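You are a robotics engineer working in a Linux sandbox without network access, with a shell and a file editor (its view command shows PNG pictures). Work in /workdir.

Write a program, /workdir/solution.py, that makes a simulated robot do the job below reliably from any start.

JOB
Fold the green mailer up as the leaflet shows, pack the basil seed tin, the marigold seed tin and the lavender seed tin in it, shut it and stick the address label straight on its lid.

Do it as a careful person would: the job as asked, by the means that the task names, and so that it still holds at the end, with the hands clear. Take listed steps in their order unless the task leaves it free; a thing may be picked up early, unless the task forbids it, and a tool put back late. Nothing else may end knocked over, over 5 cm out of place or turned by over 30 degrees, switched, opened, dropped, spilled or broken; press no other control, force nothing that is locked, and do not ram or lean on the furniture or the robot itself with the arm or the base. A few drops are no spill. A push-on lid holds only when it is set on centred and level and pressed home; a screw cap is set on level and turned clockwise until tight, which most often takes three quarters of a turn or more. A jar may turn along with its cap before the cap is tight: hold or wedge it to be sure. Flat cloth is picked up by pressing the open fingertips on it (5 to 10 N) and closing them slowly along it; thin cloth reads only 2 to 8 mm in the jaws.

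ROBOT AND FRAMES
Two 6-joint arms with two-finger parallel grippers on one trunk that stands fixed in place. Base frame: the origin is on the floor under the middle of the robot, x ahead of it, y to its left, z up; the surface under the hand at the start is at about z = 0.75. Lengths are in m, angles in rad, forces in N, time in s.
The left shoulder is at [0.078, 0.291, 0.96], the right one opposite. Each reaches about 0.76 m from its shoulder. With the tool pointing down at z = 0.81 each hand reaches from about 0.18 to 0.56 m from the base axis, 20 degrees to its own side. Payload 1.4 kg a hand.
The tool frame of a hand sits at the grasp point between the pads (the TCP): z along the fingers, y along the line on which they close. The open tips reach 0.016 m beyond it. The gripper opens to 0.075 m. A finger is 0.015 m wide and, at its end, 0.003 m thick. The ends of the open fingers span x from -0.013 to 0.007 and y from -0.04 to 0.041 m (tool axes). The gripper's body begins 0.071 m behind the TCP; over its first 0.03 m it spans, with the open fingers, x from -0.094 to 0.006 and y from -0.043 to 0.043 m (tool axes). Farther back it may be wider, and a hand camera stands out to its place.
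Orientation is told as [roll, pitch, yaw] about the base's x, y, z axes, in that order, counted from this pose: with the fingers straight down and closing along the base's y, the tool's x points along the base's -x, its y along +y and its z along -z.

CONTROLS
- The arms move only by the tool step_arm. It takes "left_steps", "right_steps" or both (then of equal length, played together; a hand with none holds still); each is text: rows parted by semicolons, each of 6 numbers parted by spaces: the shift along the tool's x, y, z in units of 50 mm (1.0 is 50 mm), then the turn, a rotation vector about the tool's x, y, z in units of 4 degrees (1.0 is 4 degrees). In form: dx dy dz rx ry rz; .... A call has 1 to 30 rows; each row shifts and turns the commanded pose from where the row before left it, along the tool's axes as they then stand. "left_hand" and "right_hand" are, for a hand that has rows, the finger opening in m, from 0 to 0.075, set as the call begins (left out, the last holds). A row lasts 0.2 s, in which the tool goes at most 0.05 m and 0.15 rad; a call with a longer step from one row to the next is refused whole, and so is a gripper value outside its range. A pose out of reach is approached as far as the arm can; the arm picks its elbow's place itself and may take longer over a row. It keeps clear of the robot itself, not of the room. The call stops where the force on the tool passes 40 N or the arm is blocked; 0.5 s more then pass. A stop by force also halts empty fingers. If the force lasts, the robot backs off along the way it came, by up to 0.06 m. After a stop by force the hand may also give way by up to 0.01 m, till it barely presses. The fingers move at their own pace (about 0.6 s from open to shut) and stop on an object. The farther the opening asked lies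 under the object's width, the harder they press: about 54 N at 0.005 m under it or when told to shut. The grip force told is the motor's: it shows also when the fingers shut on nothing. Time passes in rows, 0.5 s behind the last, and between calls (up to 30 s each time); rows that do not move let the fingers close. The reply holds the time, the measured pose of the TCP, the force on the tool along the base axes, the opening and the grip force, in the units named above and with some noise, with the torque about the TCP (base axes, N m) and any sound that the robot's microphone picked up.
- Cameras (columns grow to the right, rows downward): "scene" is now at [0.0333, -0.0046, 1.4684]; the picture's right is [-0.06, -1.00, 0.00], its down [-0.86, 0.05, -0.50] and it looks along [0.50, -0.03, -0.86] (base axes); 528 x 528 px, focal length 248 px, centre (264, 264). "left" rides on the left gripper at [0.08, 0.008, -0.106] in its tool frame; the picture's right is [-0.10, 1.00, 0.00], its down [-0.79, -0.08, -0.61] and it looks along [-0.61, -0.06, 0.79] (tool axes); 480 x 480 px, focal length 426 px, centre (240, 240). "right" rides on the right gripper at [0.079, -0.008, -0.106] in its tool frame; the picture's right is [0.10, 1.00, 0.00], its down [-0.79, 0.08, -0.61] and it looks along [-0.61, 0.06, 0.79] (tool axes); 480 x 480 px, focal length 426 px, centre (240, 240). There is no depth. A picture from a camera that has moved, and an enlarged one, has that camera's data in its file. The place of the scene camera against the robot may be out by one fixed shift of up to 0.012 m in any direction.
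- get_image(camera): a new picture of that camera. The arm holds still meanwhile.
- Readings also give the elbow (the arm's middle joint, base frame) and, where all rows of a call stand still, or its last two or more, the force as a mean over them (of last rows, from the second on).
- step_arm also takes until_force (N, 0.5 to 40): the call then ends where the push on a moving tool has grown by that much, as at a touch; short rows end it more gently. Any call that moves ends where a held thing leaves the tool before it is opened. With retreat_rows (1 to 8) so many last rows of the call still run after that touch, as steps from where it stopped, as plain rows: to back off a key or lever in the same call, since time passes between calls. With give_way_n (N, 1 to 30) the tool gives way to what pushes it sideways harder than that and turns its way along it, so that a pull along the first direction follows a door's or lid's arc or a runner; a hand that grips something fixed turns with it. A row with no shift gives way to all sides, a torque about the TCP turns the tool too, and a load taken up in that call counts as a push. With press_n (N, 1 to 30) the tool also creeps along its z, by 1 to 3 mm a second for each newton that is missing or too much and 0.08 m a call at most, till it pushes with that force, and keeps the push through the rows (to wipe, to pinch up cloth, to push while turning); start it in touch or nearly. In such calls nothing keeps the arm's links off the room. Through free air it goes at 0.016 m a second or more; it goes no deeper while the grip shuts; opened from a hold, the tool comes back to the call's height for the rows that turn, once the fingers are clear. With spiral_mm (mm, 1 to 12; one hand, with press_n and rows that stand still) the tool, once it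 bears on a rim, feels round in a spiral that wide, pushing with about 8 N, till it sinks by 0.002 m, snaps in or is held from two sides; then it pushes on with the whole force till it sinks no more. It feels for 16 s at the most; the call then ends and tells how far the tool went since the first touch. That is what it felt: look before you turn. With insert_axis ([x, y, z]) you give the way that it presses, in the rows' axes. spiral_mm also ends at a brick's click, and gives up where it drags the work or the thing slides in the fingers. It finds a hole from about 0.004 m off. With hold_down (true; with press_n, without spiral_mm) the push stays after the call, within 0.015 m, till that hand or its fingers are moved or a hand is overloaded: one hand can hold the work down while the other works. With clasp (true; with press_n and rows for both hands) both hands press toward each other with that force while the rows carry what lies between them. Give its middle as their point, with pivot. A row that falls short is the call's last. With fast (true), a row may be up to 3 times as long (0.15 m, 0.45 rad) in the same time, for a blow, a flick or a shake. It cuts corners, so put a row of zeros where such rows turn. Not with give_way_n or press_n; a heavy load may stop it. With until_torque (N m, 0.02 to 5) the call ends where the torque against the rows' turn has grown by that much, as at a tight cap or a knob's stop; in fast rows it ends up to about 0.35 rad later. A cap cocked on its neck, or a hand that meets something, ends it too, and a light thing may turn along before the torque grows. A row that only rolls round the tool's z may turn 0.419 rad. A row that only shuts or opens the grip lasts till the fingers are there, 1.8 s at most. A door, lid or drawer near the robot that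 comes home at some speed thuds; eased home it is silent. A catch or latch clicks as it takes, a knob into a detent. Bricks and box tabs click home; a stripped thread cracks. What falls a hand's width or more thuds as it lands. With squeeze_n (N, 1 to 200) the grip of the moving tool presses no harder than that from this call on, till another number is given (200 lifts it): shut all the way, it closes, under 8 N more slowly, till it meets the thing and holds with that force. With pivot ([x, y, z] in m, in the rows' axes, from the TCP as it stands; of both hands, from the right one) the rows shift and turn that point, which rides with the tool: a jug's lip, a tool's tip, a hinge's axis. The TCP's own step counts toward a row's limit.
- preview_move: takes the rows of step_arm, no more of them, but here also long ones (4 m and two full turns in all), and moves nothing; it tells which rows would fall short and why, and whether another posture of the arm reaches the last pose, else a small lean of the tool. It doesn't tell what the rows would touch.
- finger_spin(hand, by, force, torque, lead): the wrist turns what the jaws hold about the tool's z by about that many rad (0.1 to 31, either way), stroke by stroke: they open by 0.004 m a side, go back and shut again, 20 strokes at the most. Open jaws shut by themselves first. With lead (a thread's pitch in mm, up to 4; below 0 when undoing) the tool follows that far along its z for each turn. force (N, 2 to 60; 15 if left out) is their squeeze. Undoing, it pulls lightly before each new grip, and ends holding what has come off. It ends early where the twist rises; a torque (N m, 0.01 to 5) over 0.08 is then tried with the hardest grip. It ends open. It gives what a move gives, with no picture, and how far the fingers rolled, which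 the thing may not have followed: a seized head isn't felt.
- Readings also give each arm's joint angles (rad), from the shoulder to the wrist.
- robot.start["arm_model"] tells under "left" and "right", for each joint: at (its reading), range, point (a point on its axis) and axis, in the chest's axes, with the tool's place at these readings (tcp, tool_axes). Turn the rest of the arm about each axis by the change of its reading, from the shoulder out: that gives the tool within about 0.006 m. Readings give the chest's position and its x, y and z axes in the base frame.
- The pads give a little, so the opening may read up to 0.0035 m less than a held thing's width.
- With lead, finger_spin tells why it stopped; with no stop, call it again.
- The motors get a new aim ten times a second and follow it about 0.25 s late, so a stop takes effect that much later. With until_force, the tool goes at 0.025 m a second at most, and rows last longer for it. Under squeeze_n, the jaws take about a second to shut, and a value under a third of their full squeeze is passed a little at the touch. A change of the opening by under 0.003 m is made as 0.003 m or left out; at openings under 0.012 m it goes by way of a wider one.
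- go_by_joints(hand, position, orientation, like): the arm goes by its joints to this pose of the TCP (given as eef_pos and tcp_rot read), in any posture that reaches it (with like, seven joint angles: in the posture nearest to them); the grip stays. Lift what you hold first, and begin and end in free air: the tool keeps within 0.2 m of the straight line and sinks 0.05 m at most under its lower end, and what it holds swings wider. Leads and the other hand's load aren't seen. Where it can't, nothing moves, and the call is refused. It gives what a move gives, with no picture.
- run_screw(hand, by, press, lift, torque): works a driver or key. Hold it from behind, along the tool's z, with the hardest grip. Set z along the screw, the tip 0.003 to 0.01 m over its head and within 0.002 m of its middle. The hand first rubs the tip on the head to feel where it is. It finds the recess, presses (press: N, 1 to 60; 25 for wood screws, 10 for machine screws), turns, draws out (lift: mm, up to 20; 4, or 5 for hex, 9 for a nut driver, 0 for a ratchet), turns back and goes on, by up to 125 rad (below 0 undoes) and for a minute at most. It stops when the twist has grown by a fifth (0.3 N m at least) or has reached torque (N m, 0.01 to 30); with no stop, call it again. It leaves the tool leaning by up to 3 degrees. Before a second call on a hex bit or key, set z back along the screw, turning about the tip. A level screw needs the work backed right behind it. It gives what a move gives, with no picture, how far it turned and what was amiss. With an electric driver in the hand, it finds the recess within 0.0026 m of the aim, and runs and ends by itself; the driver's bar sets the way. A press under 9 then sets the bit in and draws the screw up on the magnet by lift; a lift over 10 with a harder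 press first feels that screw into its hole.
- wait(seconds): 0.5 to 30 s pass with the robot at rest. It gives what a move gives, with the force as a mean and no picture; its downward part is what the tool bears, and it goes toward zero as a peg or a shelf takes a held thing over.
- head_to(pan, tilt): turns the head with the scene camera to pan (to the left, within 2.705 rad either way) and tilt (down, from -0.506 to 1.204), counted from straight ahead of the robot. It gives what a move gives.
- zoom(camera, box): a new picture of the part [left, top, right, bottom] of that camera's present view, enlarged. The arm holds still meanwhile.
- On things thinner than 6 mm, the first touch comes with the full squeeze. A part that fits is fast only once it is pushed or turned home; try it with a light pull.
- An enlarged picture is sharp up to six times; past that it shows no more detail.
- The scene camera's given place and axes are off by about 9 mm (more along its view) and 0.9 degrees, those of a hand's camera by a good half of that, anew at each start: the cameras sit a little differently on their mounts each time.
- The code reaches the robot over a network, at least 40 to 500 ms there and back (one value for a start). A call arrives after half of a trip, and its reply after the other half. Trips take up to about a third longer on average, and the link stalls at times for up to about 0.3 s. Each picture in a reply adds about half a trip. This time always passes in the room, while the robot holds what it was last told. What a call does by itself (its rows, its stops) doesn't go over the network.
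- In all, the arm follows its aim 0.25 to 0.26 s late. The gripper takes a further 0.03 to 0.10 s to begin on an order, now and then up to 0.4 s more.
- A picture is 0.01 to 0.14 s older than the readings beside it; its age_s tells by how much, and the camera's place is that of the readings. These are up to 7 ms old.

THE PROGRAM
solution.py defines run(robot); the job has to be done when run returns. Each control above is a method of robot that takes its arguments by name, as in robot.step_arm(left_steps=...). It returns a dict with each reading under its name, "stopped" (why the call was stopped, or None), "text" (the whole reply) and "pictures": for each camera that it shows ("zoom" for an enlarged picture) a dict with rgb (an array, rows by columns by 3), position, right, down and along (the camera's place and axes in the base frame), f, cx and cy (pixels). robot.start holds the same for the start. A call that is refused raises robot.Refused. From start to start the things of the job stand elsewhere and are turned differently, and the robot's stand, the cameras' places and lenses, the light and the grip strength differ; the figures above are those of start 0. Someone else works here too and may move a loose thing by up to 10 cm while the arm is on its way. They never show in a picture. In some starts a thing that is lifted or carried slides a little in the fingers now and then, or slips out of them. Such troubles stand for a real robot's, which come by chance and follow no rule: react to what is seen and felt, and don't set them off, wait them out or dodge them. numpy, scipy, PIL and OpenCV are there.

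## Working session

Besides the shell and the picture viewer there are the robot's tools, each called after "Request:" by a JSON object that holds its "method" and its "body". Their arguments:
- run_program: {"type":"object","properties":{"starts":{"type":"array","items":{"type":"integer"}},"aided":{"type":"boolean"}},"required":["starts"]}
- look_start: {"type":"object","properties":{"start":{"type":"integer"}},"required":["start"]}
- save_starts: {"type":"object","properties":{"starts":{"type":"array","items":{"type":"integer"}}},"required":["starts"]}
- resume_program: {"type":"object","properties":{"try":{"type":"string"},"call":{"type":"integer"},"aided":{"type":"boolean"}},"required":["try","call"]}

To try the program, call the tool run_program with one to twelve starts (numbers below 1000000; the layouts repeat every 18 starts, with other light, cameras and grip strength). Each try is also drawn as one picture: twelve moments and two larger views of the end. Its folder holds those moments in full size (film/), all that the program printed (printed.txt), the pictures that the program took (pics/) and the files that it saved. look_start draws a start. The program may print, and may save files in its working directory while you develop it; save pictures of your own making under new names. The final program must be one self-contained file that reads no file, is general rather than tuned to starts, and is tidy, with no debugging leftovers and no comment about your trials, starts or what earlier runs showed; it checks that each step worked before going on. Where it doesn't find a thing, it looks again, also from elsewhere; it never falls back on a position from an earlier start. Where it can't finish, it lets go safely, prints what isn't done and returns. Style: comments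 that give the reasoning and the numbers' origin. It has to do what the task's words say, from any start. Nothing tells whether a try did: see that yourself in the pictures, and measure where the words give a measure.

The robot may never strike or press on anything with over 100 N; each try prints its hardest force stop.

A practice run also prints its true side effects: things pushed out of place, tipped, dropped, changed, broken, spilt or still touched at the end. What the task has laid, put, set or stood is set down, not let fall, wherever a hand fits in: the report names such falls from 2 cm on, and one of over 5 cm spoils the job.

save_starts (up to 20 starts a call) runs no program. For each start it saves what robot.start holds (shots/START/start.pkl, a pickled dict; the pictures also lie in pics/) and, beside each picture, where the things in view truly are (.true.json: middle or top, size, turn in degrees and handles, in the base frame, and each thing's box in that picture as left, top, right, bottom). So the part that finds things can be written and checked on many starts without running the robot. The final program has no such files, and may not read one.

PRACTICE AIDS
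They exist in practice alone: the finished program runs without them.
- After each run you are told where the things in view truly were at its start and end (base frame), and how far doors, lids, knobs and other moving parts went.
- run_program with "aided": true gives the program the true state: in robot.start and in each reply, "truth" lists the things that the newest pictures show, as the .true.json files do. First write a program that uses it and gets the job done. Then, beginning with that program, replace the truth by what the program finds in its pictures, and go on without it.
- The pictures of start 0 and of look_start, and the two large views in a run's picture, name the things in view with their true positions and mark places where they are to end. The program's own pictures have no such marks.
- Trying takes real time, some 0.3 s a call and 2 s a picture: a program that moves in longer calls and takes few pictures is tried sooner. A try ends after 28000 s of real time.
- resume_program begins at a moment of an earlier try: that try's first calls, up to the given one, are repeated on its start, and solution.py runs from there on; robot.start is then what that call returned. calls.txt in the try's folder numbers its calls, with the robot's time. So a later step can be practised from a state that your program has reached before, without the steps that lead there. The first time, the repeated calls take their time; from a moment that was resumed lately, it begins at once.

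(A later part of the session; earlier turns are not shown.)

```bash
cd /workdir && cat src/b_motion.py
```

```text
# ---------------------------------------------------------------- keeping clear

def block(centre, size):
    """An obstacle: centre is a pose or a point."""
    centre = np.asarray(centre, float)
    return inverse(centre if centre.ndim == 2 else shift(*centre)), np.array(size) / 2


ROBOT = [block((-30, 0, 700), (90, 90, 1400)), block((50, 0, 825), (240, 850, 80))]  # its pole and its shoulders' plate


def mailer_blocks(frame, angles, above=-np.inf):
    """The panels that reach higher than above."""
    poses = panel_poses(angles)
    return [block(frame @ poses[name] @ shift(*(p.min(0) + p.max(0)) / 2), np.ptp(p, axis=0) + 2 * Z)
            for name, (_, _, _, p) in PANELS.items() if apply(poses[name], p)[:, 2].max() > above]


# Balls (x, y, z, radius) that fill a finger and the hand, from the fingertips; after the given sizes and
# the hand cameras' pictures. A finger is a wedge: straight on the camera's side, sloping on the other.
FINGER = np.array([(0, 1, -4, 5), (-3, 2, -15, 8), (-11, 3, -28, 13), (-6, 6, -45, 12), (-32, 6, -48, 12),
                   (-8, 11, -66, 15), (-42, 11, -67, 15), (-78, 12, -74, 16)], float)
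PALM = np.array([(x, y, -92, 22) for x in (-14, -45, -76) for y in (-26, 0, 26)] +
                [(-44, 0, -128, 31), (-44, 0, -155, 31), (20, 0, -136, 14), (50, 0, -136, 14), (86, 0, -135, 27)], float)


def hand_balls(width):
    finger = FINGER + (0, width / 2, 0, 0)
    return np.vstack([finger, finger * (1, -1, 1, 1), PALM])


def placed(balls, at):
    return np.c_[apply(at, balls[:, :3]), balls[:, 3]]


def arm_balls(arm, q, width):
    """Balls that fill the hand, the wrist and forearm, and the upper arm with the shoulder."""
    tcp, p, axes = arm.chain(arm.true_joints(q))
    tcp, p = arm.stand @ tcp, apply(arm.stand, p)
    wrist = p[4] + axes[4] * ((p[5] - p[4]) @ axes[4])
    fore = [wrist + np.outer([-20, 18, 55], axes[4]), p[3] + np.outer([-20, 20], axes[3]), np.linspace(p[2], p[3], 7)]
    upper = [np.linspace(p[1], p[2], 5)[:-1], p[0] - np.outer([0, 45], Z)]
    return placed(hand_balls(width), tcp @ TIP), np.c_[np.vstack(fore), [44, 46, 50, 44, 44] + [38] * 7], np.c_[np.vstack(upper), np.full(6, 50)]


def apart(a, b):
    return (cdist(a[:, :3], b[:, :3]) - a[:, 3:] - b[:, 3]).min()


class Obstacles:
    def __init__(self, blocks, balls=np.array([[0, 0, 0, 0.0]])):
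        self.blocks, self.balls = blocks, balls

    def distance(self, centres, radii=0):
        """From the blocks to a set of balls, or to each of a stack of sets."""
        least = np.inf
        for frame, half in self.blocks:
            beyond = np.abs(apply(frame, centres)) - half
            outside = np.sqrt((np.maximum(beyond, 0) ** 2).sum(-1))
            least = np.minimum(least, (outside + np.minimum(beyond.max(-1), 0) - radii).min(-1))
        return least

    def clearance(self, arm, q, width):
        hand, fore, upper = arm_balls(arm, q, width)
        moving = np.vstack([hand, fore])
        return min(self.distance(moving[:, :3], moving[:, 3]), apart(self.balls, moving),
                   apart(upper, np.vstack([hand, self.balls])), apart(hand[-3:], fore[3:]) + 12)


def find_route(arm, start, goal, width, obstacles):
    """Joint-space corners from start to goal that keep clear; grows a tree from either end."""
    def clearance(q):
        return obstacles.clearance(arm, q, width)

    ends = [(q, clearance(q)) for q in (start, goal)]

    def free(a, b):
        for q in np.linspace(a, b, 2 + int(np.abs(b - a) @ LEVER / 14))[1:]:
            # 22 mm on the way, less only next to an end that is itself closer to something
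            need = min([22] + [c - 2 + .05 * np.abs(q - end) @ LEVER for end, c in ends])
            if clearance(q) < need or not arm.regular(q):
                return False
        return True

    if free(start, goal):
        return [goal]
    random, trees = np.random.default_rng(0), ([[start]], [[goal]])
    for attempt in range(400):
        via = start + (goal - start) * random.choice([0, .5, 1]) + random.normal(size=6) * min(.15 + attempt / 150, .6)
        via = np.clip(via, arm.range[:, 0] + .1, arm.range[:, 1] - .1)
        if not arm.regular(via) or clearance(via) < max(22, 40 - attempt / 8):
            continue
        ways = [min(tree, key=lambda way: np.abs(way[-1] - via) @ LEVER) for tree in trees]
        joined = [free(way[-1], via) for way in ways]
        if all(joined):
            corners, route = ways[0] + [via] + ways[1][::-1], [start]
            while len(corners) > 1:
                far = next(i for i in range(len(corners) - 1, 0, -1) if i == 1 or free(corners[0], corners[i]))
                corners = corners[far:]
                route.append(corners[0])
            return route[1:]
        for tree, way, ok in zip(trees, ways, joined):
            if ok:
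                tree.append(way + [via])
    raise Trouble(f"no clear way for the {arm.name} hand")


# ---------------------------------------------------------------- choosing a place on the table

def card_points(angles):
    poses = panel_poses(angles)
    points = np.vstack([apply(poses[name], np.vstack([p, (p + np.roll(p, 1, 0)) / 2])) for name, (_, _, _, p) in PANELS.items()])
    return points[np.unique(np.round(points / 25), axis=0, return_index=True)[1]]


def grid(*axes):
    return np.stack(np.meshgrid(*axes), -1).reshape(-1, len(axes))


class Role:
    """What a hand does in a part of a step: the telling poses (box frame) with their openings, the
    force with which it presses down in the first of them, and what the step needs to carry it out."""

    def __init__(self, side, poses, force=0, how=None):
        self.side, self.poses, self.force, self.how, self.tip = side, poses, force, how, poses[0][0]
        self.balls = np.vstack([placed(hand_balls(width), tip) for tip, width in poses])
        self.key = side, self.tip.round(1).tobytes()


def teams(workers, helpers, room=14):
    """The pairs of roles that leave so much room between the hands or, if there are none, any room."""
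    rooms = {(a, b): apart(a.balls, b.balls) for a in workers for b in helpers if a.side != b.side}
    return [team for team in rooms if rooms[team] > room] or [team for team in rooms if rooms[team] > 3]


def alone(*roles):
    return [(role,) for role in roles]


class Placer:
    """Rates places (x, y, yaw) of the mailer for a step. A step has parts, and each part is a list of
    the teams that could do it. A rating of 1 is ample room, 0 is none."""

    def __init__(self, arms, things, edge, angles):
        self.arms, self.things, self.edge = arms, Obstacles([*ROBOT, *things]), edge
        self.card, self.robot = card_points(angles), Obstacles(ROBOT)
        # The floor may overhang the table's edge until the folded lid brings the weight forward.
        self.footing = [(x, y, 0) for x in (-35, 35) for y in (-50 if tuck_folded(angles) else -20, 50)]

    def on_table(self, places):
        frames = box_frame(*places.T)
        supported = apply(frames, self.footing)[..., 0].min(-1) - self.edge
        return np.minimum(1 + supported / 15, .3 + self.things.distance(apply(frames, self.card)) / 20)

    def bound(self, role, places):
        """Ratings of the hand and the joints; quick, for many places at once."""
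        frames, arm, rating = box_frame(*places.T), self.arms[role.side], np.ones(len(places))
        for tip, _ in role.poses:
            left = rating > 0
            rating[left] = np.minimum(rating[left], arm.closed_form(frames[left] @ tip)[1] / .3)
        if role.force:  # it needs the table under it, and it comes and goes from above
            tips = frames @ role.tip
            rating = np.min([rating, (tips[:, 0, 3] - self.edge - 5) / 25, .25 + arm.closed_form(shift(0, 0, 70) @ tips)[1] / .2], 0)
        left = rating > 0
        rating[left] = np.minimum(rating[left], self.things.distance(apply(frames[left], role.balls[:, :3]), role.balls[:, 3]) / 25)
        return rating

    def whole_arm(self, role, place):
        """The rating of the rest of the arm, and the balls that the hand and the forearm fill."""
        frame, arm, rating, filled = box_frame(*place), self.arms[role.side], 1, []
        tray = Obstacles([block(frame @ shift(0, 0, 25), (174, 108, 52))])
        for tip, width in role.poses:
            q = arm.closed_form(frame @ tip)[0] - arm.offset
            hand, fore, upper = arm_balls(arm, q, width)
            filled.append((hand, fore))
            rating = min(rating, self.things.distance(fore[:, :3], fore[:, 3]) / 25, apart(upper, hand) / 25, apart(hand[-3:], fore[3:]) / 15,
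                         ((fore[:, 2] - fore[:, 3]).min() - TABLE_Z) / 25, tray.distance(fore[:, :3], fore[:, 3]) / 15)
            if tip[2, 3] < 15 or tip is role.tip:
                # Near its base an arm is so stiff that a touch some mm too deep stops it; 0.6 mm per N is ample.
                j = arm.jacobian(q)[0][:3]
                rating = min(rating, (np.linalg.eigvalsh(j / STIFFNESS @ j.T)[0] - .1) / .5)
            # The robot checks the aim, which lies far below a hand that presses, and it goes by its readings.
            if tip is role.tip:
                q = q - role.force * j[2] / STIFFNESS
                rating = min(rating, .4 + min((q - arm.range[:, 0]).min(), (arm.range[:, 1] - q).min()) / .15)
            aimed = placed(hand_balls(width), arm.chain(q)[0] @ TIP)
            rating = min(rating, .2 + self.robot.distance(aimed[:, :3], aimed[:, 3]) / 20)
        return rating, *map(np.vstack, zip(*filled))

    def together(self, team, place, known):
        """The rating of a team's arms; known keeps those of single roles at this place."""
        known.update({role: self.whole_arm(role, place) for role in team if role not in known})
        ratings, hands, fores = zip(*[known[role] for role in team])
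        if len(team) == 1 or min(ratings) < 0:
            return min(ratings)
        return min(*ratings, apart(fores[0], np.vstack([hands[1], fores[1]])) / 20, apart(hands[0], fores[1]) / 20)

    def bounds(self, part, places):
        """A row of bounds for each team."""
        known = {role: self.bound(role, places) for role in {role for team in part for role in team}}
        return np.array([np.minimum(known[team[0]], known[team[-1]]) for team in part])

    def cast(self, parts, place, bounds=None, least=0):
        """The rating of a place, and the best team for each part. Of teams that are as good, the first."""
        rating, chosen = 1, []
        for part, bound in zip(parts, bounds or [self.bounds(part, place[None])[:, 0] for part in parts]):
            top, best, known = least, None, {}
            for k in np.argsort(-bound, kind="stable"):
                if min(bound[k], rating) <= top or len(known) > (25 if bounds else 200):
                    break
                score = min(bound[k], self.together(part[k], place, known))
                if score > top:
                    top, best = score, part[k]
            if not best:
                return 0, None
            rating = min(rating, top)
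            chosen.append(best)
        return rating, chosen

    def best(self, parts, near):
        """The best place and its rating; of equally good ones, the nearest."""
        best, top, rated = near, -np.inf, 0
        coarse = grid(np.arange(self.edge + 20, 520, 14), np.arange(-300, 170, 16), np.arange(-108, 61, 6))
        for fine in (False, True):
            places = best + grid(*np.outer([5, 6, 2], np.arange(-2, 3))) if fine else coarse
            places = places[self.on_table(places) > 0]
            for part in parts:
                places = places[self.bounds(alone(*{team[0] for team in part}), places).max(0) > 0]
            bounds = [self.bounds(part, places) for part in parts]
            bound = np.min([self.on_table(places)] + [b.max(0) for b in bounds], 0)
            cost = np.hypot(*(places - near)[:, :2].T) / 1500 + np.abs(places - near)[:, 2] / 400
            for k in np.argsort(cost - bound)[:120]:
                if bound[k] - cost[k] > top:
                    rating = min(bound[k], self.cast(parts, places[k], [b[:, k] for b in bounds], max(0, top + cost[k]))[0])
                    if rating > 0 and rating - cost[k] > top:
                        best, top, rated = places[k], rating - cost[k], rating
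        return best, rated

    def way(self, start, goal, grips):
        """Places that lead round the other things toward goal, as far as one of the teams reaches, and that team."""
        vias = (start + goal) / 2 + grid(*np.outer([25, 25, (goal - start)[2] / 10], np.arange(-4, 5)))
        f = np.linspace(0, 1, 13)[:, None, None]
        ways = np.swapaxes((1 - f) ** 2 * start + 2 * f * (1 - f) * (2 * vias - (start + goal) / 2) + f ** 2 * goal, 0, 1)
        lack = 1 - np.minimum(self.on_table(ways.reshape(-1, 3)), 1).reshape(len(ways), -1)
        length = np.linalg.norm(np.diff(ways, axis=1) * [1, 1, 2], axis=2).sum(1)
        way = ways[np.argmin((lack ** 2).sum(1) + length / 300)]

        def merit(ratings):
            ratings = np.minimum.accumulate(ratings)
            count = (ratings > .15).sum()
            return count + min(ratings[count - 1], .6) if count else 0

        bounds, top, best, known = self.bounds(grips, way), 2, None, [{} for _ in way]
        for k in sorted(range(len(grips)), key=lambda k: -merit(bounds[k])):
            if merit(bounds[k]) > top:
                for i in range(0, int(merit(bounds[k])), 2):
                    bounds[k, i] = min(bounds[k, i], self.together(grips[k], way[i], known[i]))
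                if merit(bounds[k]) > top:
                    top, best = merit(bounds[k]), grips[k]
        if not best:
            raise Trouble("the mailer can't be moved from where it lies")
        return way[:int(top)], best


# ---------------------------------------------------------------- moving

def between(a, b, step, twist):
    """Poses after a up to b, at most step mm and twist degrees apart."""
    distance, angle = gap(a, b)
    n = max(1, int(np.ceil(max(distance / step, angle / twist))))
    return [blend(a, b, k / n) for k in range(1, n + 1)]


class Hand:
    """One arm's readings and orders. Its soft, sticky joints are aimed beyond where they are to go:
    by the slack, by what the wanted push bends them, and by a trim learnt from the readings."""

    def __init__(self, start, side):
        self.arm, self.side, self.name, self.adrift = Arm(start, side), side, NAME[side], False
        self.read(start)
        self.start_anew()

    def read(self, reply):
        self.tcp = tcp_pose(reply, self.name)
        # The pose is given with more digits than the joints.
        self.q = self.arm.refine(self.tcp @ TIP, np.array(reply[self.name + "_joint angles"])[JOINTS])
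        self.width = reply[self.name + "_gripper_width"] * 1000
        self.force = np.array(reply[self.name + "_ft_force"])
        self.adrift |= f"{self.name} hand out of reach" in reply.get("text", "")

    def start_anew(self):
        """After a stop, the robot counts rows from where the hand was, which may be 15 mm from where it has come to rest."""
        self.aim, self.goal, self.target, self.adrift = self.tcp, self.q, self.q, True
        self.lead, self.trim, self.push = np.zeros(6), np.zeros(6), np.zeros(3)  # lead is the share of the slack, -1 to 1

    @property
    def tip(self):
        return self.arm.tip(self.q)

    @property
    def wanted(self):
        return self.arm.tip(self.goal)

    @property
    def lag(self):
        return self.wanted[:3, 3] - self.tip[:3, 3]

    def aims(self, goals, push, trim):
        """TCP aims for a run of joint goals; push and trim fade to their new values over five rows."""
        aims = []
        for k, goal in enumerate(goals, 1):
            f = min(1, k / min(5, len(goals)))
            force = self.push + f * (push - self.push)
            target = goal + self.trim + f * (trim - self.trim) + force @ self.arm.jacobian(goal)[0][:3] / STIFFNESS
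            slack = SLACK + SLACK_BY_LOAD * np.abs(self.arm.gravity(goal))
            self.lead, self.target = np.clip(self.lead + 8 * (target - self.target) / slack, -1, 1), target
            aims.append(self.arm.chain(target + self.lead * slack)[0])
        self.goal, self.push, self.trim = goals[-1], push, trim
        return aims

    def row(self, aim):
        step, self.aim = inverse(self.aim) @ aim, aim
        return " ".join(f"{v:.5f}" for v in np.r_[step[:3, 3] / 50, np.degrees(log_rot(step[:3, :3])) / 4])

    def corrected_trim(self, limit, free=None):
        """The trim that takes up what the hand lacks (but not along free), pushing with limit N at most."""
        j, _ = self.arm.jacobian(self.q)
        error = j @ (self.goal - self.q)
        if free is not None:
            error[:3] -= free * (error[:3] @ free)
        trim = self.trim + .8 * np.linalg.solve(j, error)
        force = np.linalg.solve(j.T, STIFFNESS * trim)[:3]
        return trim * min(1, limit / (np.linalg.norm(force) + 1e-9))


class Body:
    """Moves of one or both hands. Poses are those of the fingertips, in the base frame."""

    def __init__(self, robot):
        self.robot, self.clicks = robot, 0
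        self.hands = {side: Hand(robot.start, side) for side in (RIGHT, LEFT)}

    def call(self, control, **arguments):
        try:
            reply = getattr(self.robot, control)(**arguments)
        except self.robot.Refused as refusal:
            raise Trouble(f"a move was refused: {refusal}")
        for hand in self.hands.values():
            hand.read(reply)
        self.clicks += "".join(re.findall("heard:.*", reply["text"])).count("click")
        return reply

    def play(self, goals, widths={}, pushes={}, trims={}, **options):
        """Plays lists of joint goals, a row each. Pushes stay until changed, trims end unless given."""
        count = max(map(len, goals.values()))
        aims = {side: self.hands[side].aims(run + run[-1:] * (count - len(run)), np.array(pushes.get(side, self.hands[side].push), float),
                                            trims.get(side, np.zeros(6))) for side, run in goals.items()}
        options.update({NAME[side] + "_hand": width / 1000 for side, width in widths.items()})
        hitches = 0
        while count:
            rows, numbers = {side: [] for side in aims}, []
            for k in range(count):
                # A call has up to 30 rows, each up to 50 mm and 8.6 degrees long.
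                legs = {side: (self.hands[side].aim, run[k]) for side, run in aims.items()}
                parts = max(len(between(*leg, 48, 8.3)) for leg in legs.values())
                if len(numbers) + parts > 30:
                    break
                numbers += [k] * parts
                for side, leg in legs.items():
                    rows[side] += [self.hands[side].row(blend(*leg, (i + 1) / parts)) for i in range(parts)]
            stop = self.call("step_arm", **options, **{NAME[side] + "_steps": ";".join(run) for side, run in rows.items()})["stopped"]
            done = numbers[-1] + 1
            if stop and hitches < 3 and ("left the tool" in stop or not any(f"{NAME[side]} hand" in stop for side in goals)):
                # Card that gives way in the jaws ends a call, and so does a jolt of the hand that holds the
                # mailer down. Both hands then lose their aims, and take them up again.
                row = re.search(r"row (\d+)", stop)
                done, hitches = numbers[min(int(row[1]), len(numbers)) - 1] if row else 0, hitches + 1
                for side, hand in self.hands.items():
                    aims.setdefault(side, [hand.aim] * count)
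                    hand.aim, hand.adrift = hand.tcp, True
            elif stop:
                for hand in self.hands.values():
                    hand.start_anew()
                raise Trouble(f"a move was stopped: {stop}")
            aims, count = {side: run[done:] for side, run in aims.items()}, count - done

    def joint_goals(self, paths, step):
        """Straight legs through each hand's poses; both hands take each leg in the same time."""
        paths = {side: [self.hands[side].wanted] + (p if isinstance(p, list) else [p]) for side, p in paths.items()}
        goals = {side: [] for side in paths}
        for k in range(max(map(len, paths.values())) - 1):
            legs = {side: (p + p[-1:] * (k + 1))[k:k + 2] for side, p in paths.items()}
            n = max(len(between(*leg, step, min(step * .4, 7))) for leg in legs.values())
            for side, leg in legs.items():
                goals[side] += [self.hands[side].arm.solve(blend(*leg, (i + 1) / n)) for i in range(n)]
        return goals

    def move(self, paths, step=12, widths={}, pushes={}, keep=False):
        """step is the way per row of 0.2 s; keep retains the trims."""
        goals = {side: run + run[-1:] for side, run in self.joint_goals(paths, step).items()}
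        self.play(goals, widths, pushes, {side: self.hands[side].trim * keep for side in paths})

    def follow(self, paths, limit, step=8, rows=2, free=None, widths={}, pushes={}):
        """Moves against a resistance: a few rows at a time, each time making up for the lag."""
        goals = self.joint_goals(paths, step)
        for first in range(0, max(map(len, goals.values())), rows):
            self.play({side: run[first:first + rows] for side, run in goals.items()}, {} if first else widths, pushes,
                      {side: self.hands[side].corrected_trim(limit, free) for side in paths})

    def settle(self, side, limit=4, within=1.2, rounds=3, free=None):
        hand = self.hands[side]
        for _ in range(rounds):
            lag = hand.lag if free is None else hand.lag - free * (hand.lag @ free)
            if np.linalg.norm(lag) < within:
                break
            self.play({side: [hand.goal] * 2}, trims={side: hand.corrected_trim(limit, free)})

    def press(self, side, force, rows=5):
        hand = self.hands[side]
        self.play({side: [hand.goal] * rows}, pushes={side: force}, trims={side: hand.trim})

    def grip(self, side, width, squeeze=200):
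        hand = self.hands[side]
        self.play({side: [hand.goal] * (6 if squeeze < 200 else 3)}, {side: width}, trims={side: hand.trim}, squeeze_n=squeeze)

    def obstacles(self, side, blocks):
        other = self.hands[-side]
        return Obstacles(blocks, np.vstack(arm_balls(other.arm, other.q, other.width)))

    def travel(self, side, goal, blocks, width=None):
        """Through free air to a pose or to joint angles, round the blocks and the other arm."""
        hand = self.hands[side]
        goal = hand.arm.solve(goal) if np.ndim(goal) == 2 else np.array(goal, float)
        route = find_route(hand.arm, hand.goal, goal, max(hand.width, width or 0), self.obstacles(side, blocks))
        goals = []
        for a, b in zip([hand.goal] + route, route):
            fine = np.linspace(a, b, 40)
            tcps = [hand.arm.chain(q)[0] for q in fine]
            # Rows of 35 mm or 7 degrees, and no joint faster than 0.12 rad a row.
            rows = np.cumsum([0] + [max(*(gap(s, t) / np.array([35, 7])), np.abs(fine[1] - a).max() / .12, 1e-6)
                                    for s, t in zip(tcps, tcps[1:])])
            goals += [a + (b - a) * f for f in np.interp(np.linspace(0, rows[-1], int(rows[-1]) + 2), rows, np.linspace(0, 1, 40))]
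        self.play({side: goals + [goal]}, {} if width is None else {side: width}, {side: np.zeros(3)})
        if hand.adrift or np.abs(hand.q - goal).max() > .08:
            # After a stop or a row cut short, the robot counts on from elsewhere; an absolute order sets that right.
            tcp = hand.arm.chain(goal)[0]
            self.call("go_by_joints", hand=hand.name, position=list(tcp[:3, 3] / 1000), like=list(np.insert(goal, 2, 0)),
                      orientation=list(Rotation.from_matrix(tcp[:3, :3] @ DOWN).as_euler("xyz")))
            hand.aim, hand.lead, hand.adrift = tcp, np.zeros(6), False
            if np.abs(hand.q - goal).max() > .08:
                raise Trouble(f"the {hand.name} hand did not get where it was sent")
```

```bash
cd /workdir && cat dev/aid.py; cat dev/pick.py; cat dev/ends.py; ls -la --time-style=full-iso runs | grep '07[234]_'; tail -n 150 runs/105_start2012/calls.txt | tr '\n' ';'; ls runs/105_start2012/pics | grep png | tail -n 60 | tr '\n' ' '; ls runs/re_092_start1007
```

```text
# ================= dev only: truth, snapshots, save/resume
import pickle,os,time
np.set_printoptions(suppress=True,linewidth=200)
CAL3={1:([7.4,.1,11.9,14.3,28.7,-34.7],[0,.5,-4.8,16.5,-2.4,0]),-1:([-20.1,34.1,-45.8,78.8,-6.5,-24.6],[0,-1,1.6,16.2,7.1,0])}
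TN={'front wall':'front','back wall':'back','lid':'lid','tuck flap':'tuck'}
for _s in(1,-1):
    for _a,_b in(('front ear','front ear'),('back ear','back ear'),('outer wall','outer'),('wall top','top'),('inner wall','inner'),('lid wing','wing')): TN[NAME[_s]+' '+_a]=(_b,_s)
def say(*a): print(*a,file=open('log.txt','a'))
def short(k): return k if isinstance(k,str) else 'RL'[k[1]<0]+''.join(w[0] for w in k[0].split())
class Count:
    def __init__(s,rb,n): s.rb=rb; s.Refused=rb.Refused; s.n=n; s.start=rb.start; s.truth={}; s.last=rb.start; s.note(rb.start)
    def note(s,r):
        s.last=r if 't' in r else s.last
        new={t['name']:t for t in r.get('truth',[])}; s.truth.update(new)
        if 'green mailer' not in new and new.get('green mailer lid',{}).get('now',0)>80:
            l=new['green mailer lid']; s.truth['green mailer']=dict(name='green mailer',centre=[*l['centre'][:2],.751],yaw=np.degrees(np.arctan2(l['axis'][0],-l['axis'][1]))-90,tilt=0)
        for l in r.get('text','').split('\n'):
            if s.n and l.strip() and not l.startswith(('t:','left_','right_','chest','head pan','zoom','truth','left joints','right joints','stops so far','taken')) and 'of its own' not in l and 'joints allow' not in l: say('   SAYS',s.n,l[:260])
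    def __getattr__(s,k):
        f=getattr(s.rb,k)
        def g(**kw):
            s.n+=1; r=f(**kw); s.note(r)
            if 'left_ft_force' in r: print(s.n,k[:4],''.join(a[0] for a in('left','right') if a+'_steps' in kw),*['%s %s F%s w%.0f'%(a[0].upper(),np.int32(np.array(r[a+'_eef_pos'])*1000),np.int32(r[a+'_ft_force']),r[a+'_gripper_width']*1000) for a in('left','right')],r.get('stopped') or '',file=open('forces.txt','a'))
            return r
        return g
def dump(o):
    if isinstance(o,Count): return None
    if isinstance(o,Counter): return o
    if isinstance(o,dict): return {k:dump(v) for k,v in o.items()}
    if isinstance(o,list): return [dump(v) for v in o]
    if type(o).__name__ in globals() and hasattr(o,'__dict__'): return ('OBJ',type(o).__name__,dump(o.__dict__))
    return o
def undump(o,rb):
    if isinstance(o,Counter): return o
    if isinstance(o,dict): return {k:(rb if k=='robot' else undump(v,rb)) for k,v in o.items()}
    if isinstance(o,list): return [undump(v,rb) for v in o]
    if isinstance(o,tuple) and len(o)==3 and isinstance(o[0],str) and o[0]=='OBJ':
        c=globals()[o[1]]; x=c.__new__(c); x.__dict__.update(undump(o[2],rb)); return x
    return o
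def save(job,name):
    job.last=None
    pickle.dump((dump(job),job.robot.n,job.robot.truth),open(name+'.pkl','wb')); say('SAVED',name,'call',job.robot.n,'t=%.0f'%job.robot.last.get('t',0))
def load(robot,path):
    d,n,tr=pickle.load(open('/workdir/runs/'+path+'.pkl','rb')); rb=Count(robot,n); rb.truth={**tr,**rb.truth}; j=undump(d,rb); j.clicks=0; j.__dict__.setdefault('wing_bends',{})
    j.arms={sd:h.arm for sd,h in j.hands.items()}; j.calibration.arms=j.arms; rb.start=pickle.load(open('/workdir/runs/'+path.split('/')[0]+'/start.pkl','rb')); pickle.dump(rb.start,open('start.pkl','wb'))
    return j
def true_state(rb):
    m=rb.truth['green mailer']
    return box_frame(m['centre'][0]*1000,m['centre'][1]*1000,m['yaw']+90),{**dict.fromkeys(PANELS,0),**{TN[n[13:]]:t['now'] for n,t in rb.truth.items() if 'now' in t and n[13:] in TN}}
def gauge(job): return getattr(job,'G',np.eye(4))
def truly(job,name): return apply(gauge(job),np.array(job.robot.truth[name]['centre'])*1000)
def aided(job): return 'green mailer' in job.robot.truth
SHOTS=[]; LASTA={}; DATA=[]
def shot(pic,tag):
    im=cv2.resize(pic['rgb'][...,::-1].copy(),(400,400),interpolation=cv2.INTER_AREA); cv2.putText(im,str(tag),(3,14),0,.5,(0,255,255),1); SHOTS.append(im)
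    p=(len(SHOTS)-1)//12*12; S=SHOTS[p:p+12]; S=S+[S[0]*0]*(-len(S)%4); say('   [m%d #%d]'%(p//12,len(SHOTS)-p))
    cv2.imwrite('m%d.jpg'%(p//12),np.vstack([np.hstack(S[i:i+4]) for i in range(0,len(S),4)]))
def angs(a,ref={}): return ' '.join('%s=%.0f'%(short(k),v) for k,v in a.items() if abs(v-ref.get(k,0))>1.5)
def log(job,tag,*sides):
    o='%s'%tag; Bi=inverse(job.frame)
    for s in sides:
        h=job.hands[s]; o+=' %s p=%s lag=%s rot=%.0f F=%s w=%.1f'%(h.name[0].upper(),np.round(apply(Bi,h.tip[:3,3])).astype(int),np.round(Bi[:3,:3]@h.lag).astype(int),gap(h.tip,h.wanted)[1],np.round(Bi[:3,:3]@h.force).astype(int),h.width)
    if aided(job):
        F,a=true_state(job.robot); F=gauge(job)@F
        o+=' | '+angs(a,{} if tag=='look' else LASTA)+' | box %s %.0f tilt %s'%(np.round(apply(Bi,F[:3,3])[:2]).astype(int),place_of(F)[2]-place_of(job.frame)[2],job.robot.truth['green mailer']['tilt']); LASTA.update({k:v for k,v in a.items() if abs(v-LASTA.get(k,0))>1.5})
    say(o)
def snap(job,tag,*sides,at=(0,20,40),half=170):
    job.zoom(apply(job.frame,at),half); shot(job.last,tag); log(job,tag,*sides)
def handsnap(job,side,tag): job.hand_picture(side); shot(job.last,tag)
def keep(job,kind,**more):
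    d=dict(job.last); d['rgb']=cv2.imencode('.png',d['rgb'])[1]; d.pop('truth',0)
    e=dict(kind=kind,data=d,scene=job.calibration.scene,frame=job.frame,angles=dict(job.angles),doing=getattr(job,'doing',''),G=gauge(job),truth=dict(job.robot.truth),**more)
    pickle.dump(e,open('data.pkl','ab'))
def callog(job,side,picture,q,fit):
    keep(job,'cal',side=side,q=q,fit=fit,hq=job.hands[side].q,lead=job.hands[side].lead)
    say('cal',side,None if not fit else nudge_of(inverse(job.frame)@picture.place@inverse(fit[0])).round(1))
def glancelog(job,area):
    keep(job,'glance',area=area); log(job,'glance %.0f'%area)
def tinlog(job,tag,name):
    if tag in('over','above'): P,q=job.hand_picture(LEFT); keep(job,'tinhand',tag=tag,name=name,tip=job.hands[LEFT].tip,cam=P.place); shot(job.last,tag)
    log(job,tag,LEFT)
    if aided(job) and name+' seed tin' in job.robot.truth:
        t=truly(job,name+' seed tin'); say('     tin in box',apply(inverse(job.frame),t).round(),'in hand',apply(inverse(job.hands[LEFT].tip),t).round(),job.robot.truth[name+' seed tin']['tilt'])
def lablog(job,tag):
    job.hand_picture(RIGHT); keep(job,'labelhand',tag=tag,tip=job.hands[RIGHT].tip,cam=job.arms[RIGHT].camera(job.hands[RIGHT].q)); shot(job.last,tag)
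    if tag[:3] not in('lif','bef'): snap(job,tag,RIGHT,at=(0,0,60),half=110); keep(job,'labelscene',tag=tag,tip=job.hands[RIGHT].tip)
    if aided(job):
        t=job.robot.truth['address label']; F=gauge(job)@true_state(job.robot)[0]
        say('     label',apply(inverse(F),truly(job,'address label')).round(),'yaw',round(t['yaw']+90-place_of(true_state(job.robot)[0])[2]),'tilt',t['tilt'],t['foot_top_z'])
def begin(job,what):
    job.doing=what; say('=====',what); job.nb=getattr(job,'nb',0)+1; save(job,'s%d'%job.nb)
def quick(robot,cls):
    """Start with the calibration of an earlier try of the same start."""
    import glob
    pickle.dump(robot.start,open('start.pkl','wb'))
    src=[p for p in sorted(glob.glob('/workdir/runs/*/cal.pkl')) if np.allclose(pickle.load(open(p[:-7]+'start.pkl','rb'))['left_eef_pos'],robot.start['left_eef_pos'],atol=2e-4) and np.allclose(pickle.load(open(p[:-7]+'start.pkl','rb'))['pictures']['scene']['f'],robot.start['pictures']['scene']['f'])][-1]
    old=undump(pickle.load(open(src,'rb'))[0],None); j=cls(Count(robot,0)); j.park(RIGHT,LEFT); j.call('head_to',pan=-.08,tilt=1.05)
    j.calibration=old.calibration; j.calibration.arms=j.arms; j.calibration.given=camera_pose(j.robot.get_image(camera='scene')['pictures']['scene']); j.calibration.use(np.r_[j.calibration.errors,j.calibration.places.ravel()])
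    j.frame,j.G=old.frame,old.G; j.see_room(); say('from',src); return j
FALLBACK=False; Exp=Job
def looklog(s,P,frame,guesses,blind):
    f,b=s.frame,s.angles; s.frame,s.angles=frame,guesses[0]; keep(s,'look',guesses=guesses,blind=np.packbits(blind),est=(f,dict(b))); s.frame,s.angles=f,b
    shot(s.last,'look'); say('seen',place_of(f).round(),angs(b)); log(s,'look')
    if not aided(s): return
    F,a=true_state(s.robot); F=gauge(s)@F; d=np.r_[apply(inverse(F),f[:3,3])[:2],place_of(f)[2]-place_of(F)[2]]
    err={k:b[k]-a[k] for k in open_hinges(a) if k[0]!='inner'}; err.update({('roll',sd):b['top',sd]+b['inner',sd]-a['top',sd]-a['inner',sd] for sd in(1,-1)})
    if 180-a['back']-a['lid']<30: err={k:v for k,v in err.items() if k=='lid'}
    w={k:v for k,v in err.items() if abs(v)>(2.5 if k[0]=='wing' and a[k]>50 else 4 if k in('front','back') else 7 if k=='lid' else 12)}
    if w or np.abs(d).max()>3: say('OFF',d.round(),' '.join('%s %.0f(%+.0f)'%(short(k),a.get(k,0),v) for k,v in w.items()))
    if FALLBACK and (np.abs(d).max()>7 or any(abs(v)>20 for k,v in err.items() if k in('front','back','lid'))): say('WRONG: truth used'); s.frame,s.angles=F,a
def dev_work(j):
    try: j.work()
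    except Trouble as e:
        print('GAVE UP',e); say('GAVE UP',e)
        with suppress(Trouble): j.give_up()
def dev_survey(robot):
    pickle.dump(robot.start,open('start.pkl','wb'))
    j=Job(Count(robot,0)); t=time.time(); j.survey()
    if aided(j):
        F,_=true_state(j.robot); j.G=j.frame@inverse(F)
        say('gauge',(place_of(j.frame)-place_of(F)).round(1),'edge',j.edge,'tray',(j.tray[:3,3]-truly(j,'seed tin tray')).round(),'label',(j.label[:3,3]-truly(j,'address label')).round(),'%.0fs'%(time.time()-t))
    save(j,'cal'); return j
exec(open('/workdir/dev/lib.py').read())
ims=[]
for a in sys.argv[1:]:
    r,ns=a.split(':')
    for n in ns.split(','):
        f=glob.glob('/workdir/runs/%s/pics/%03d_*.png'%(r,int(n)))[0]
        im=cv2.imread(f)[...,::-1].astype(np.float32); im=np.uint8(np.clip(255*(im/255)**.8,0,255)).copy(); cv2.putText(im,r.split('start')[1]+' '+f.split('/')[-1],(3,18),0,.6,(255,255,0),2); ims.append(im)
sheet(ims,cols=4,size=330)
exec(open('/workdir/dev/lib.py').read())
ims=[]
for d in sorted(glob.glob('/workdir/runs/%s_*'%sys.argv[1])):
    F=sorted(glob.glob(d+'/pics/*.png'),key=lambda p:int(p.split('/')[-1].split('_')[0]))
    L=[i for i,f in enumerate(F) if f.endswith('left.png') and i>60]; R=[i for i,f in enumerate(F) if f.endswith('right.png')]
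    aside=[i for i in L if i<R[-1]][-1]
    for i in (aside-4,L[-1],L[-1]-1):
        im=cv2.imread(F[i])[...,::-1].astype(np.float32); im=np.uint8(np.clip(255*(im/255)**.7,0,255)).copy(); cv2.putText(im,d.split('start')[-1]+' '+F[i].split('/')[-1],(3,18),0,.6,(255,255,0),2); ims.append(im)
n=len(ims)//3
sheet([ims[3*k+j] for j in range(3) for k in range(n)],cols=n,size=380)
drwxr-xr-x   2 agent agent 4096 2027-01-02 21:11:38.273781264 +0000 072_start3
drwxr-xr-x   2 agent agent 4096 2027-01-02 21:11:38.337781261 +0000 073_start18
drwxr-xr-x   2 agent agent 4096 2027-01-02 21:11:38.369781260 +0000 073_start19
drwxr-xr-x   2 agent agent 4096 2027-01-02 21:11:38.425781257 +0000 073_start20
drwxr-xr-x   2 agent agent 4096 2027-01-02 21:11:38.285781263 +0000 073_start21
drwxr-xr-x   2 agent agent 4096 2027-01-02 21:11:38.397781258 +0000 073_start22
drwxr-xr-x   2 agent agent 4096 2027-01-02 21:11:41.409781123 +0000 073_start23
drwxr-xr-x   2 agent agent 4096 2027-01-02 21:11:41.577781115 +0000 074_start27
drwxr-xr-x   2 agent agent 4096 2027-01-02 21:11:41.537781117 +0000 074_start29
drwxr-xr-x   2 agent agent 4096 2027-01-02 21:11:41.493781119 +0000 074_start35
drwxr-xr-x   2 agent agent 4096 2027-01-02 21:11:41.625781113 +0000 074_start40
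1057 2065.7 s step_arm;1058 2067.9 s step_arm;1059 2075.2 s step_arm;1060 2076.7 s step_arm;1061 2076.8 s zoom;1062 2077.0 s zoom;1063 2088.7 s step_arm;1064 2088.7 s zoom;1065 2090.4 s step_arm;1066 2091.4 s step_arm;1067 2092.8 s step_arm;1068 2094.4 s step_arm;1069 2095.9 s step_arm;1070 2096.9 s step_arm;1071 2097.8 s step_arm;1072 2099.2 s step_arm;1073 2100.8 s step_arm;1074 2106.6 s step_arm;1075 2106.6 s zoom;1076 2106.8 s zoom;1077 2113.0 s step_arm;1078 2113.1 s zoom;1079 2115.1 s step_arm;1080 2116.1 s step_arm;1081 2117.3 s step_arm;1082 2118.8 s step_arm;1083 2125.8 s step_arm;1084 2131.2 s step_arm;1085 2132.9 s step_arm;1086 2133.7 s step_arm;1087 2134.8 s step_arm;1088 2136.3 s step_arm;1089 2137.5 s step_arm;1090 2139.4 s step_arm;1091 2140.8 s step_arm;1092 2141.9 s step_arm;1093 2143.1 s step_arm;1094 2144.5 s step_arm;1095 2145.8 s step_arm;1096 2148.1 s step_arm;1097 2149.5 s step_arm;1098 2151.1 s step_arm;1099 2152.4 s step_arm;1100 2153.4 s step_arm;1101 2155.2 s step_arm;1102 2156.6 s step_arm;1103 2158.5 s step_arm;1104 2159.5 s step_arm;1105 2160.9 s step_arm;1106 2161.8 s step_arm;1107 2163.4 s step_arm;1108 2164.6 s step_arm;1109 2166.5 s step_arm;1110 2168.7 s step_arm;1111 2173.6 s step_arm;1112 2177.4 s step_arm;1113 2177.4 s zoom;1114 2177.6 s zoom;1115 2186.0 s step_arm;1116 2186.0 s get_image;1117 2190.8 s step_arm;1118 2191.0 s zoom;1119 2194.8 s step_arm;1120 2194.8 s get_image;1121 2197.4 s step_arm;1122 2198.4 s step_arm;1123 2199.8 s step_arm;1124 2201.6 s step_arm;1125 2202.9 s step_arm;1126 2204.5 s step_arm;1127 2206.5 s step_arm;1128 2208.2 s step_arm;1129 2211.7 s step_arm;1130 2211.7 s zoom;1131 2211.9 s zoom;1132 2218.9 s step_arm;1133 2219.0 s get_image;1134 2223.8 s step_arm;1135 2224.0 s zoom;1136 2227.7 s step_arm;1137 2227.8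 s get_image;1138 2230.4 s step_arm;1139 2231.4 s step_arm;1140 2232.3 s step_arm;1141 2233.7 s step_arm;1142 2235.5 s step_arm;1143 2236.8 s step_arm;1144 2238.2 s step_arm;1145 2240.2 s step_arm;1146 2241.8 s step_arm;1147 2245.0 s step_arm;1148 2245.1 s zoom;1149 2245.2 s zoom;1150 2252.0 s step_arm;1151 2252.1 s get_image;1152 2256.9 s step_arm;1153 2257.1 s zoom;1154 2260.8 s step_arm;1155 2260.8 s get_image;1156 2263.6 s step_arm;1157 2264.5 s step_arm;1158 2265.5 s step_arm;1159 2266.9 s step_arm;1160 2268.6 s step_arm;1161 2270.0 s step_arm;1162 2271.4 s step_arm;1163 2273.3 s step_arm;1164 2274.9 s step_arm;1165 2278.2 s step_arm;1166 2278.2 s zoom;1167 2278.4 s zoom;1168 2285.8 s step_arm;1169 2285.8 s get_image;1170 2290.6 s step_arm;1171 2290.8 s zoom;1172 2294.3 s step_arm;1173 2294.4 s get_image;1174 2297.0 s step_arm;1175 2298.0 s step_arm;1176 2299.0 s step_arm;1177 2300.3 s step_arm;1178 2302.1 s step_arm;1179 2303.5 s step_arm;1180 2304.8 s step_arm;1181 2306.8 s step_arm;1182 2308.4 s step_arm;1183 2311.5 s step_arm;1184 2311.5 s zoom;1185 2311.7 s zoom;1186 2318.0 s step_arm;1187 2318.0 s get_image;1188 2322.8 s step_arm;1189 2323.0 s zoom;1190 2325.3 s step_arm;1191 2325.3 s get_image;1192 2327.2 s step_arm;1193 2327.3 s zoom;1194 2327.4 s zoom;1195 2333.9 s step_arm;1196 2333.9 s get_image;1197 2338.6 s step_arm;1198 2338.9 s zoom;1199 2340.8 s step_arm;1200 2340.8 s get_image;1201 2342.7 s step_arm;1202 2342.7 s zoom;1203 2342.9 s zoom;1204 2349.7 s step_arm;1205 2349.7 s get_image;1206 2354.5 s step_arm;258_zoom.png 259_zoom.png 262_zoom.png 302_zoom.png 303_zoom.png 306_zoom.png 322_zoom.png 323_zoom.png 326_zoom.png 391_zoom.png 392_zoom.png 394_zoom.png 414_zoom.png 415_zoom.png 417_zoom.png 446_zoom.png 447_zoom.png 449_zoom.png 463_zoom.png 464_zoom.png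 466_zoom.png 494_zoom.png 495_zoom.png 498_zoom.png 511_zoom.png 512_zoom.png 514_zoom.png 542_zoom.png 543_zoom.png 545_zoom.png 576_zoom.png 577_zoom.png 579_zoom.png 591_zoom.png 592_zoom.png 594_zoom.png 645_zoom.png 646_zoom.png 648_zoom.png 763_zoom.png 764_zoom.png 767_zoom.png 780_zoom.png 781_zoom.png 783_zoom.png 832_zoom.png 833_zoom.png 835_zoom.png 914_zoom.png 915_zoom.png 917_zoom.png 928_zoom.png 929_zoom.png 931_zoom.png 973_zoom.png 974_zoom.png 976_zoom.png 991_zoom.png 992_zoom.png 994_zoom.png cal.pkl
start.pkl
```

```bash
cd /workdir && python3 dev/pick.py 105_start2012:1118,1120,1135,1137,1153,1155,1171,1173,1189,1191 ; grep -n "LABEL\|def tin_grasp\|TIN_PLACES" src/*.py | head -40; sed -n '/^def tin_grasp/,$p' src/d_moves.py; sed -n '/def best_way/,/^    def [a-z]*_*[a-z]*(self/p' src/e_job.py | head -40; sed -n '/^class Arm/,/^# ---/p' src/a_geo.py
```

```text
src/c_things.py:101:            ratios = sides / (2 * LABEL_HALF[:2])
src/d_moves.py:218:def tin_grasp(foot, toward):
src/d_moves.py:224:TIN_PLACES = {"basil": tin_grasp((0, 20, 2), -Y), "marigold": tin_grasp((43, -5, 2), -X),
src/d_moves.py:229:LABEL_HALF = np.array([30, 47.5, 0])
src/d_moves.py:230:LABEL_AT = np.array([20, .5, 51])
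src/d_moves.py:231:LABEL_GRIPS = [(40, 1, 0), (45, 1, 0), (40, 1, 10), (45, 1, 10), (40, 1, 20)]  # pitch, camera and swing, the best first
src/d_moves.py:232:LABEL_OPENING = 48  # each finger then clears the label by 17 on the way in
src/d_moves.py:251:    return label_pinch(LABEL_AT + (0, LABEL_HALF[1] - free * cos(slope), free * sin(slope)), Y, *grip)
src/d_moves.py:255:    return touching(LABEL_AT + (x, y, 0), lean(side * out, back), side * X)
src/e_eyes.py:190:        self.on_lid = find_label(picture, apply(self.frame, LABEL_AT), 90, TABLE_Z + LABEL_AT[2])
src/e_job.py:539:        hand, place = self.hands[LEFT], TIN_PLACES[name]
src/e_job.py:540:        self.place_for(alone(Role(LEFT, [(shift(0, 0, z) @ tip, 50) for tip in TIN_PLACES.values() for z in (0, 75)])))
src/e_job.py:669:        return self.best_way(RIGHT, {grip: label_peel(self.label, grip) for grip in LABEL_GRIPS}, LABEL_OPENING, "feeder")
src/e_job.py:688:        self.travel(RIGHT, before, self.blocks(), LABEL_OPENING)
src/e_job.py:767:        for name in TIN_PLACES:
def tin_grasp(foot, toward):
    """Pinch on a tin that stands at foot; the hand leans 25 degrees toward its camera's side."""
    return hand_pose(np.add(foot, 6 * Z), Z + np.tan(np.radians(25)) * np.array(toward), np.array(toward))


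# The first tin goes to the back, the others in front of it on either side: 7 apart and clear of the wings.
TIN_PLACES = {"basil": tin_grasp((0, 20, 2), -Y), "marigold": tin_grasp((43, -5, 2), -X),
              "lavender": tin_grasp((-43, -5, 2), (-cos(20), -sin(20), 0))}


# The leaflet has the label 20 right of the lid's middle, its long side from front to back.
LABEL_HALF = np.array([30, 47.5, 0])
LABEL_AT = np.array([20, .5, 51])
LABEL_GRIPS = [(40, 1, 0), (45, 1, 0), (40, 1, 10), (45, 1, 10), (40, 1, 20)]  # pitch, camera and swing, the best first
LABEL_OPENING = 48  # each finger then clears the label by 17 on the way in


def label_pinch(tip, ahead, pitch, camera, swing):
    """The jaws on the end of a label that runs toward ahead. They slope by pitch and are swung in their
    own plane; camera is 1 to have the camera on the left."""
    return hand_pose(tip, Z * sin(pitch) - ahead * cos(pitch), camera * cross(Z, ahead)) @ turn(Y, swing)


def label_peel(label, grip):
    """The way round the free end of the label on its feeder, and the way up and back that peels it off. That end sticks
    to the lower finger, so the way first follows its arc about the feeder's edge, until it lies in line with the jaws."""
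    ahead = label[:3, 0]
    grasp = label_pinch(apply(label, (-31, 0, -5)), ahead, *grip)
    return [grasp @ back_off(65)] + [shift(*(up * Z - back * ahead)) @ grasp for back, up in ((0, 0), (-6, 17), (5, 31), (23, 57), (36, 117))]


def label_lay(slope, grip, free=79):
    """The label's far end is on the lid, and its free length (the jaws hold 16) rises to them at this slope."""
    return label_pinch(LABEL_AT + (0, LABEL_HALF[1] - free * cos(slope), free * sin(slope)), Y, *grip)


def lid_touch(side, x, y, out=25, back=0):
    return touching(LABEL_AT + (x, y, 0), lean(side * out, back), side * X)
    def best_way(self, side, ways, width, thing):
        """ways holds lists of poses (base frame) for taking something off a thing; the key of the one with the most room."""
        placer = Placer(self.arms, [self.things[name] for name in self.things if name != thing], self.edge, self.angles)
        roles = [Role(side, [(inverse(self.frame) @ tip, width) for tip in poses], how=key) for key, poses in ways.items()]
        _, chosen = placer.cast([alone(*roles)], place_of(self.frame))
        say('way %.2f' % _, chosen and chosen[0][0].how)  #D
        if not chosen:
            raise Trouble(f"the {NAME[side]} hand does not reach the {thing}")
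        return chosen[0][0].how

    def drag(self, frames, *team):
class Arm:
    """Kinematics of one arm, with the errors of its readings as far as they have been measured."""

    def __init__(self, start, side):
        self.side, self.name = side, NAME[side]
        model, chest = start["arm_model"][self.name], np.array(start["chest position"])
        self.at, self.range = np.array(model["at"])[JOINTS], np.array(model["range"])[JOINTS]
        self.points = (np.array(model["point"])[JOINTS] + chest) * 1000
        self.axes = np.array([unit(a) for a in np.array(model["axis"])[JOINTS]])
        axes = Rotation.from_matrix(np.array(model["tool_axes"]).T).as_matrix()
        self.tool = pose(axes, (np.array(model["tcp"]) + chest) * 1000)
        self.lens = inverse(tcp_pose(start, self.name)) @ camera_pose(start["pictures"][self.name])
        self.set_errors(np.zeros(24))
        # Link lengths for the closed-form solution, with the upper arm upright and the rest level.
        tcp, p, _ = self.chain([0, 0, np.pi / 2, 0, np.pi / 2, 0])
        self.foot, self.shoulder = p[0, :2], np.array([p[1, 0] - p[0, 0], p[1, 2]])
        self.upper, self.fore = np.linalg.norm(p[2] - p[1]), np.linalg.norm(p[3] - p[2])
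        self.crook = np.arctan2(p[3, 2] - p[2, 2], p[3, 0] - p[2, 0])
        self.knuckle = p[4, 0] - p[3, 0]
        self.wrist = apply(inverse(tcp @ TIP), [p[4, 0], p[5, 1], p[5, 2]])

    def set_errors(self, x):
        """x counts in spreads from what is usual."""
        offset, sag, mount, stand = USUAL_ERRORS + ERROR_SPREADS * x.reshape(4, 6)
        self.offset, self.sag, self.mount = offset / 1000, sag / 1000, nudge(mount)
        self.stand = shift(*self.points[0]) @ nudge(stand) @ shift(*-self.points[0])
        self.unstand = inverse(self.stand)

    def chain(self, q):
        """TCP pose, and a point and the direction of each joint's axis."""
        r, p, points, axes = np.eye(3), np.zeros(3), [], []
        for point, axis, angle in zip(self.points, self.axes, q - self.at):
            points.append(r @ point + p)
            axes.append(r @ axis)
            step = exp_rot(axis * angle)
            p, r = p + r @ (point - step @ point), r @ step
        return pose(r, p) @ self.tool, np.array(points), np.array(axes)

    def jacobian(self, q):
        tcp, points, axes = self.chain(q)
        tip = tcp @ TIP
        return np.vstack([np.cross(axes, tip[:3, 3] - points).T, axes.T]), tip

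    def gravity(self, q):
        """Rough torque of the arm's weight about each joint (N m); it only has to scale the sag and the slack."""
        tcp, p, axes = self.chain(q)
        at = np.array([p[1], (p[1] + p[2]) / 2, (p[2] + p[3]) / 2, (p[3] + p[4]) / 2, p[5], p[5] + 40 * tcp[:3, 2]])
        mass = np.array([0, 1.4, 1.0, .45, .4, .7])
        return np.array([cross(mass[j:] @ (at[j:] - p[j]), -.00981 * Z) @ axes[j] for j in range(6)])

    def true_joints(self, q):
        return q + self.offset + self.sag * self.gravity(q)

    def tip(self, q):
        """Where the fingertips truly are at the joint readings q."""
        return self.stand @ self.chain(self.true_joints(q))[0] @ TIP

    def camera(self, q):
        return self.tip(q) @ inverse(TIP) @ self.lens @ self.mount

    def closed_form(self, tip):
        """True joint angles, elbow up, and the room (rad) left to limits, full stretch and singular poses.
        Takes one pose or a stack of them."""
        def dot(a, b):
            return (a * b).sum(-1)

        tip = self.unstand @ tip
        x, z = tip[..., :3, 0], tip[..., :3, 2]
        wrist = tip[..., :3, :3] @ self.wrist + tip[..., :3, 3]
        out = (wrist - [*self.foot, 0]) * [1, 1, 0]
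        radius = np.sqrt(dot(out, out))
        u = out / radius[..., None]
        n = u[..., [1, 0, 2]] * [-1, 1, 0]
        pitch = np.arctan2(-z[..., 2], dot(z, u))
        a5 = u * np.sin(pitch)[..., None] + Z * np.cos(pitch)[..., None]
        r = radius - self.shoulder[0] - self.knuckle * np.cos(pitch)
        h = wrist[..., 2] - self.shoulder[1] + self.knuckle * np.sin(pitch)
        c = (r * r + h * h - self.upper ** 2 - self.fore ** 2) / (2 * self.upper * self.fore)
        bend = np.arccos(np.clip(c, -1, 1))
        q2 = np.arctan2(r, h) - np.arctan2(self.fore * np.sin(bend), self.upper + self.fore * np.cos(bend))
        q3, q5 = bend + self.crook, np.arccos(np.clip(self.side * dot(z, n), -1, 1))
        # The left arm is the mirror image of the right one.
        q = np.stack([self.side * np.arctan2(u[..., 1], u[..., 0]), q2, q3, pitch + np.pi / 2 - q2 - q3, q5,
                      self.side * np.arctan2(dot(x, np.cross(a5, z)), -dot(x, a5))], -1)
        low, high = self.range.T + self.offset
        return q, np.min([np.minimum(q - low, high - q).min(-1), np.where(c < 1, bend - .25, .75 - c),
                          np.minimum(q5, np.pi - q5) - .25, (radius - 90) / 150], 0)

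    def regular(self, q):
        """Whether rows can lead through q: elbow and wrist bent, the wrist in front of the shoulder."""
        out = self.shoulder[0] + self.upper * np.sin(q[1]) + self.fore * np.sin(q[1] + q[2] - self.crook)
        return q[2] - self.crook > .2 and .2 < q[4] < np.pi - .2 and out + self.knuckle * np.sin(q[1] + q[2] + q[3]) > 70

    def refine(self, tip, q):
        for _ in range(6):
            j, now = self.jacobian(q)
            error = np.r_[tip[:3, 3] - now[:3, 3], log_rot(tip[:3, :3] @ now[:3, :3].T)]
            if np.abs(error[:3]).max() < .01 and np.abs(error[3:]).max() < 1e-4:
                break
            q = q + np.linalg.lstsq(j, error, rcond=1e-6)[0]
        return q

    def solve(self, tip):
        """Joint readings at which the fingertips are truly at this pose."""
        q, room = self.closed_form(tip)
        if room > -.1:
            q = self.refine(self.unstand @ tip, q)
            q = q - self.offset - self.sag * self.gravity(q)
            if min((q - self.range[:, 0]).min(), (self.range[:, 1] - q).min()) > .025:
                return q
        raise Trouble(f"the {self.name} hand can't reach {np.round(tip[:3, 3])}")Traceback (most recent call last):
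  File "/workdir/dev/pick.py", line 6, in <module>
    f=glob.glob('/workdir/runs/%s/pics/%03d_*.png'%(r,int(n)))[0]
      ~~~~~~~~~~~~~~~~~~~~~~~~~~~~~~~~~~~~~~~~~~~~~~~~~~~~~~~~^^^
IndexError: list index out of range
```

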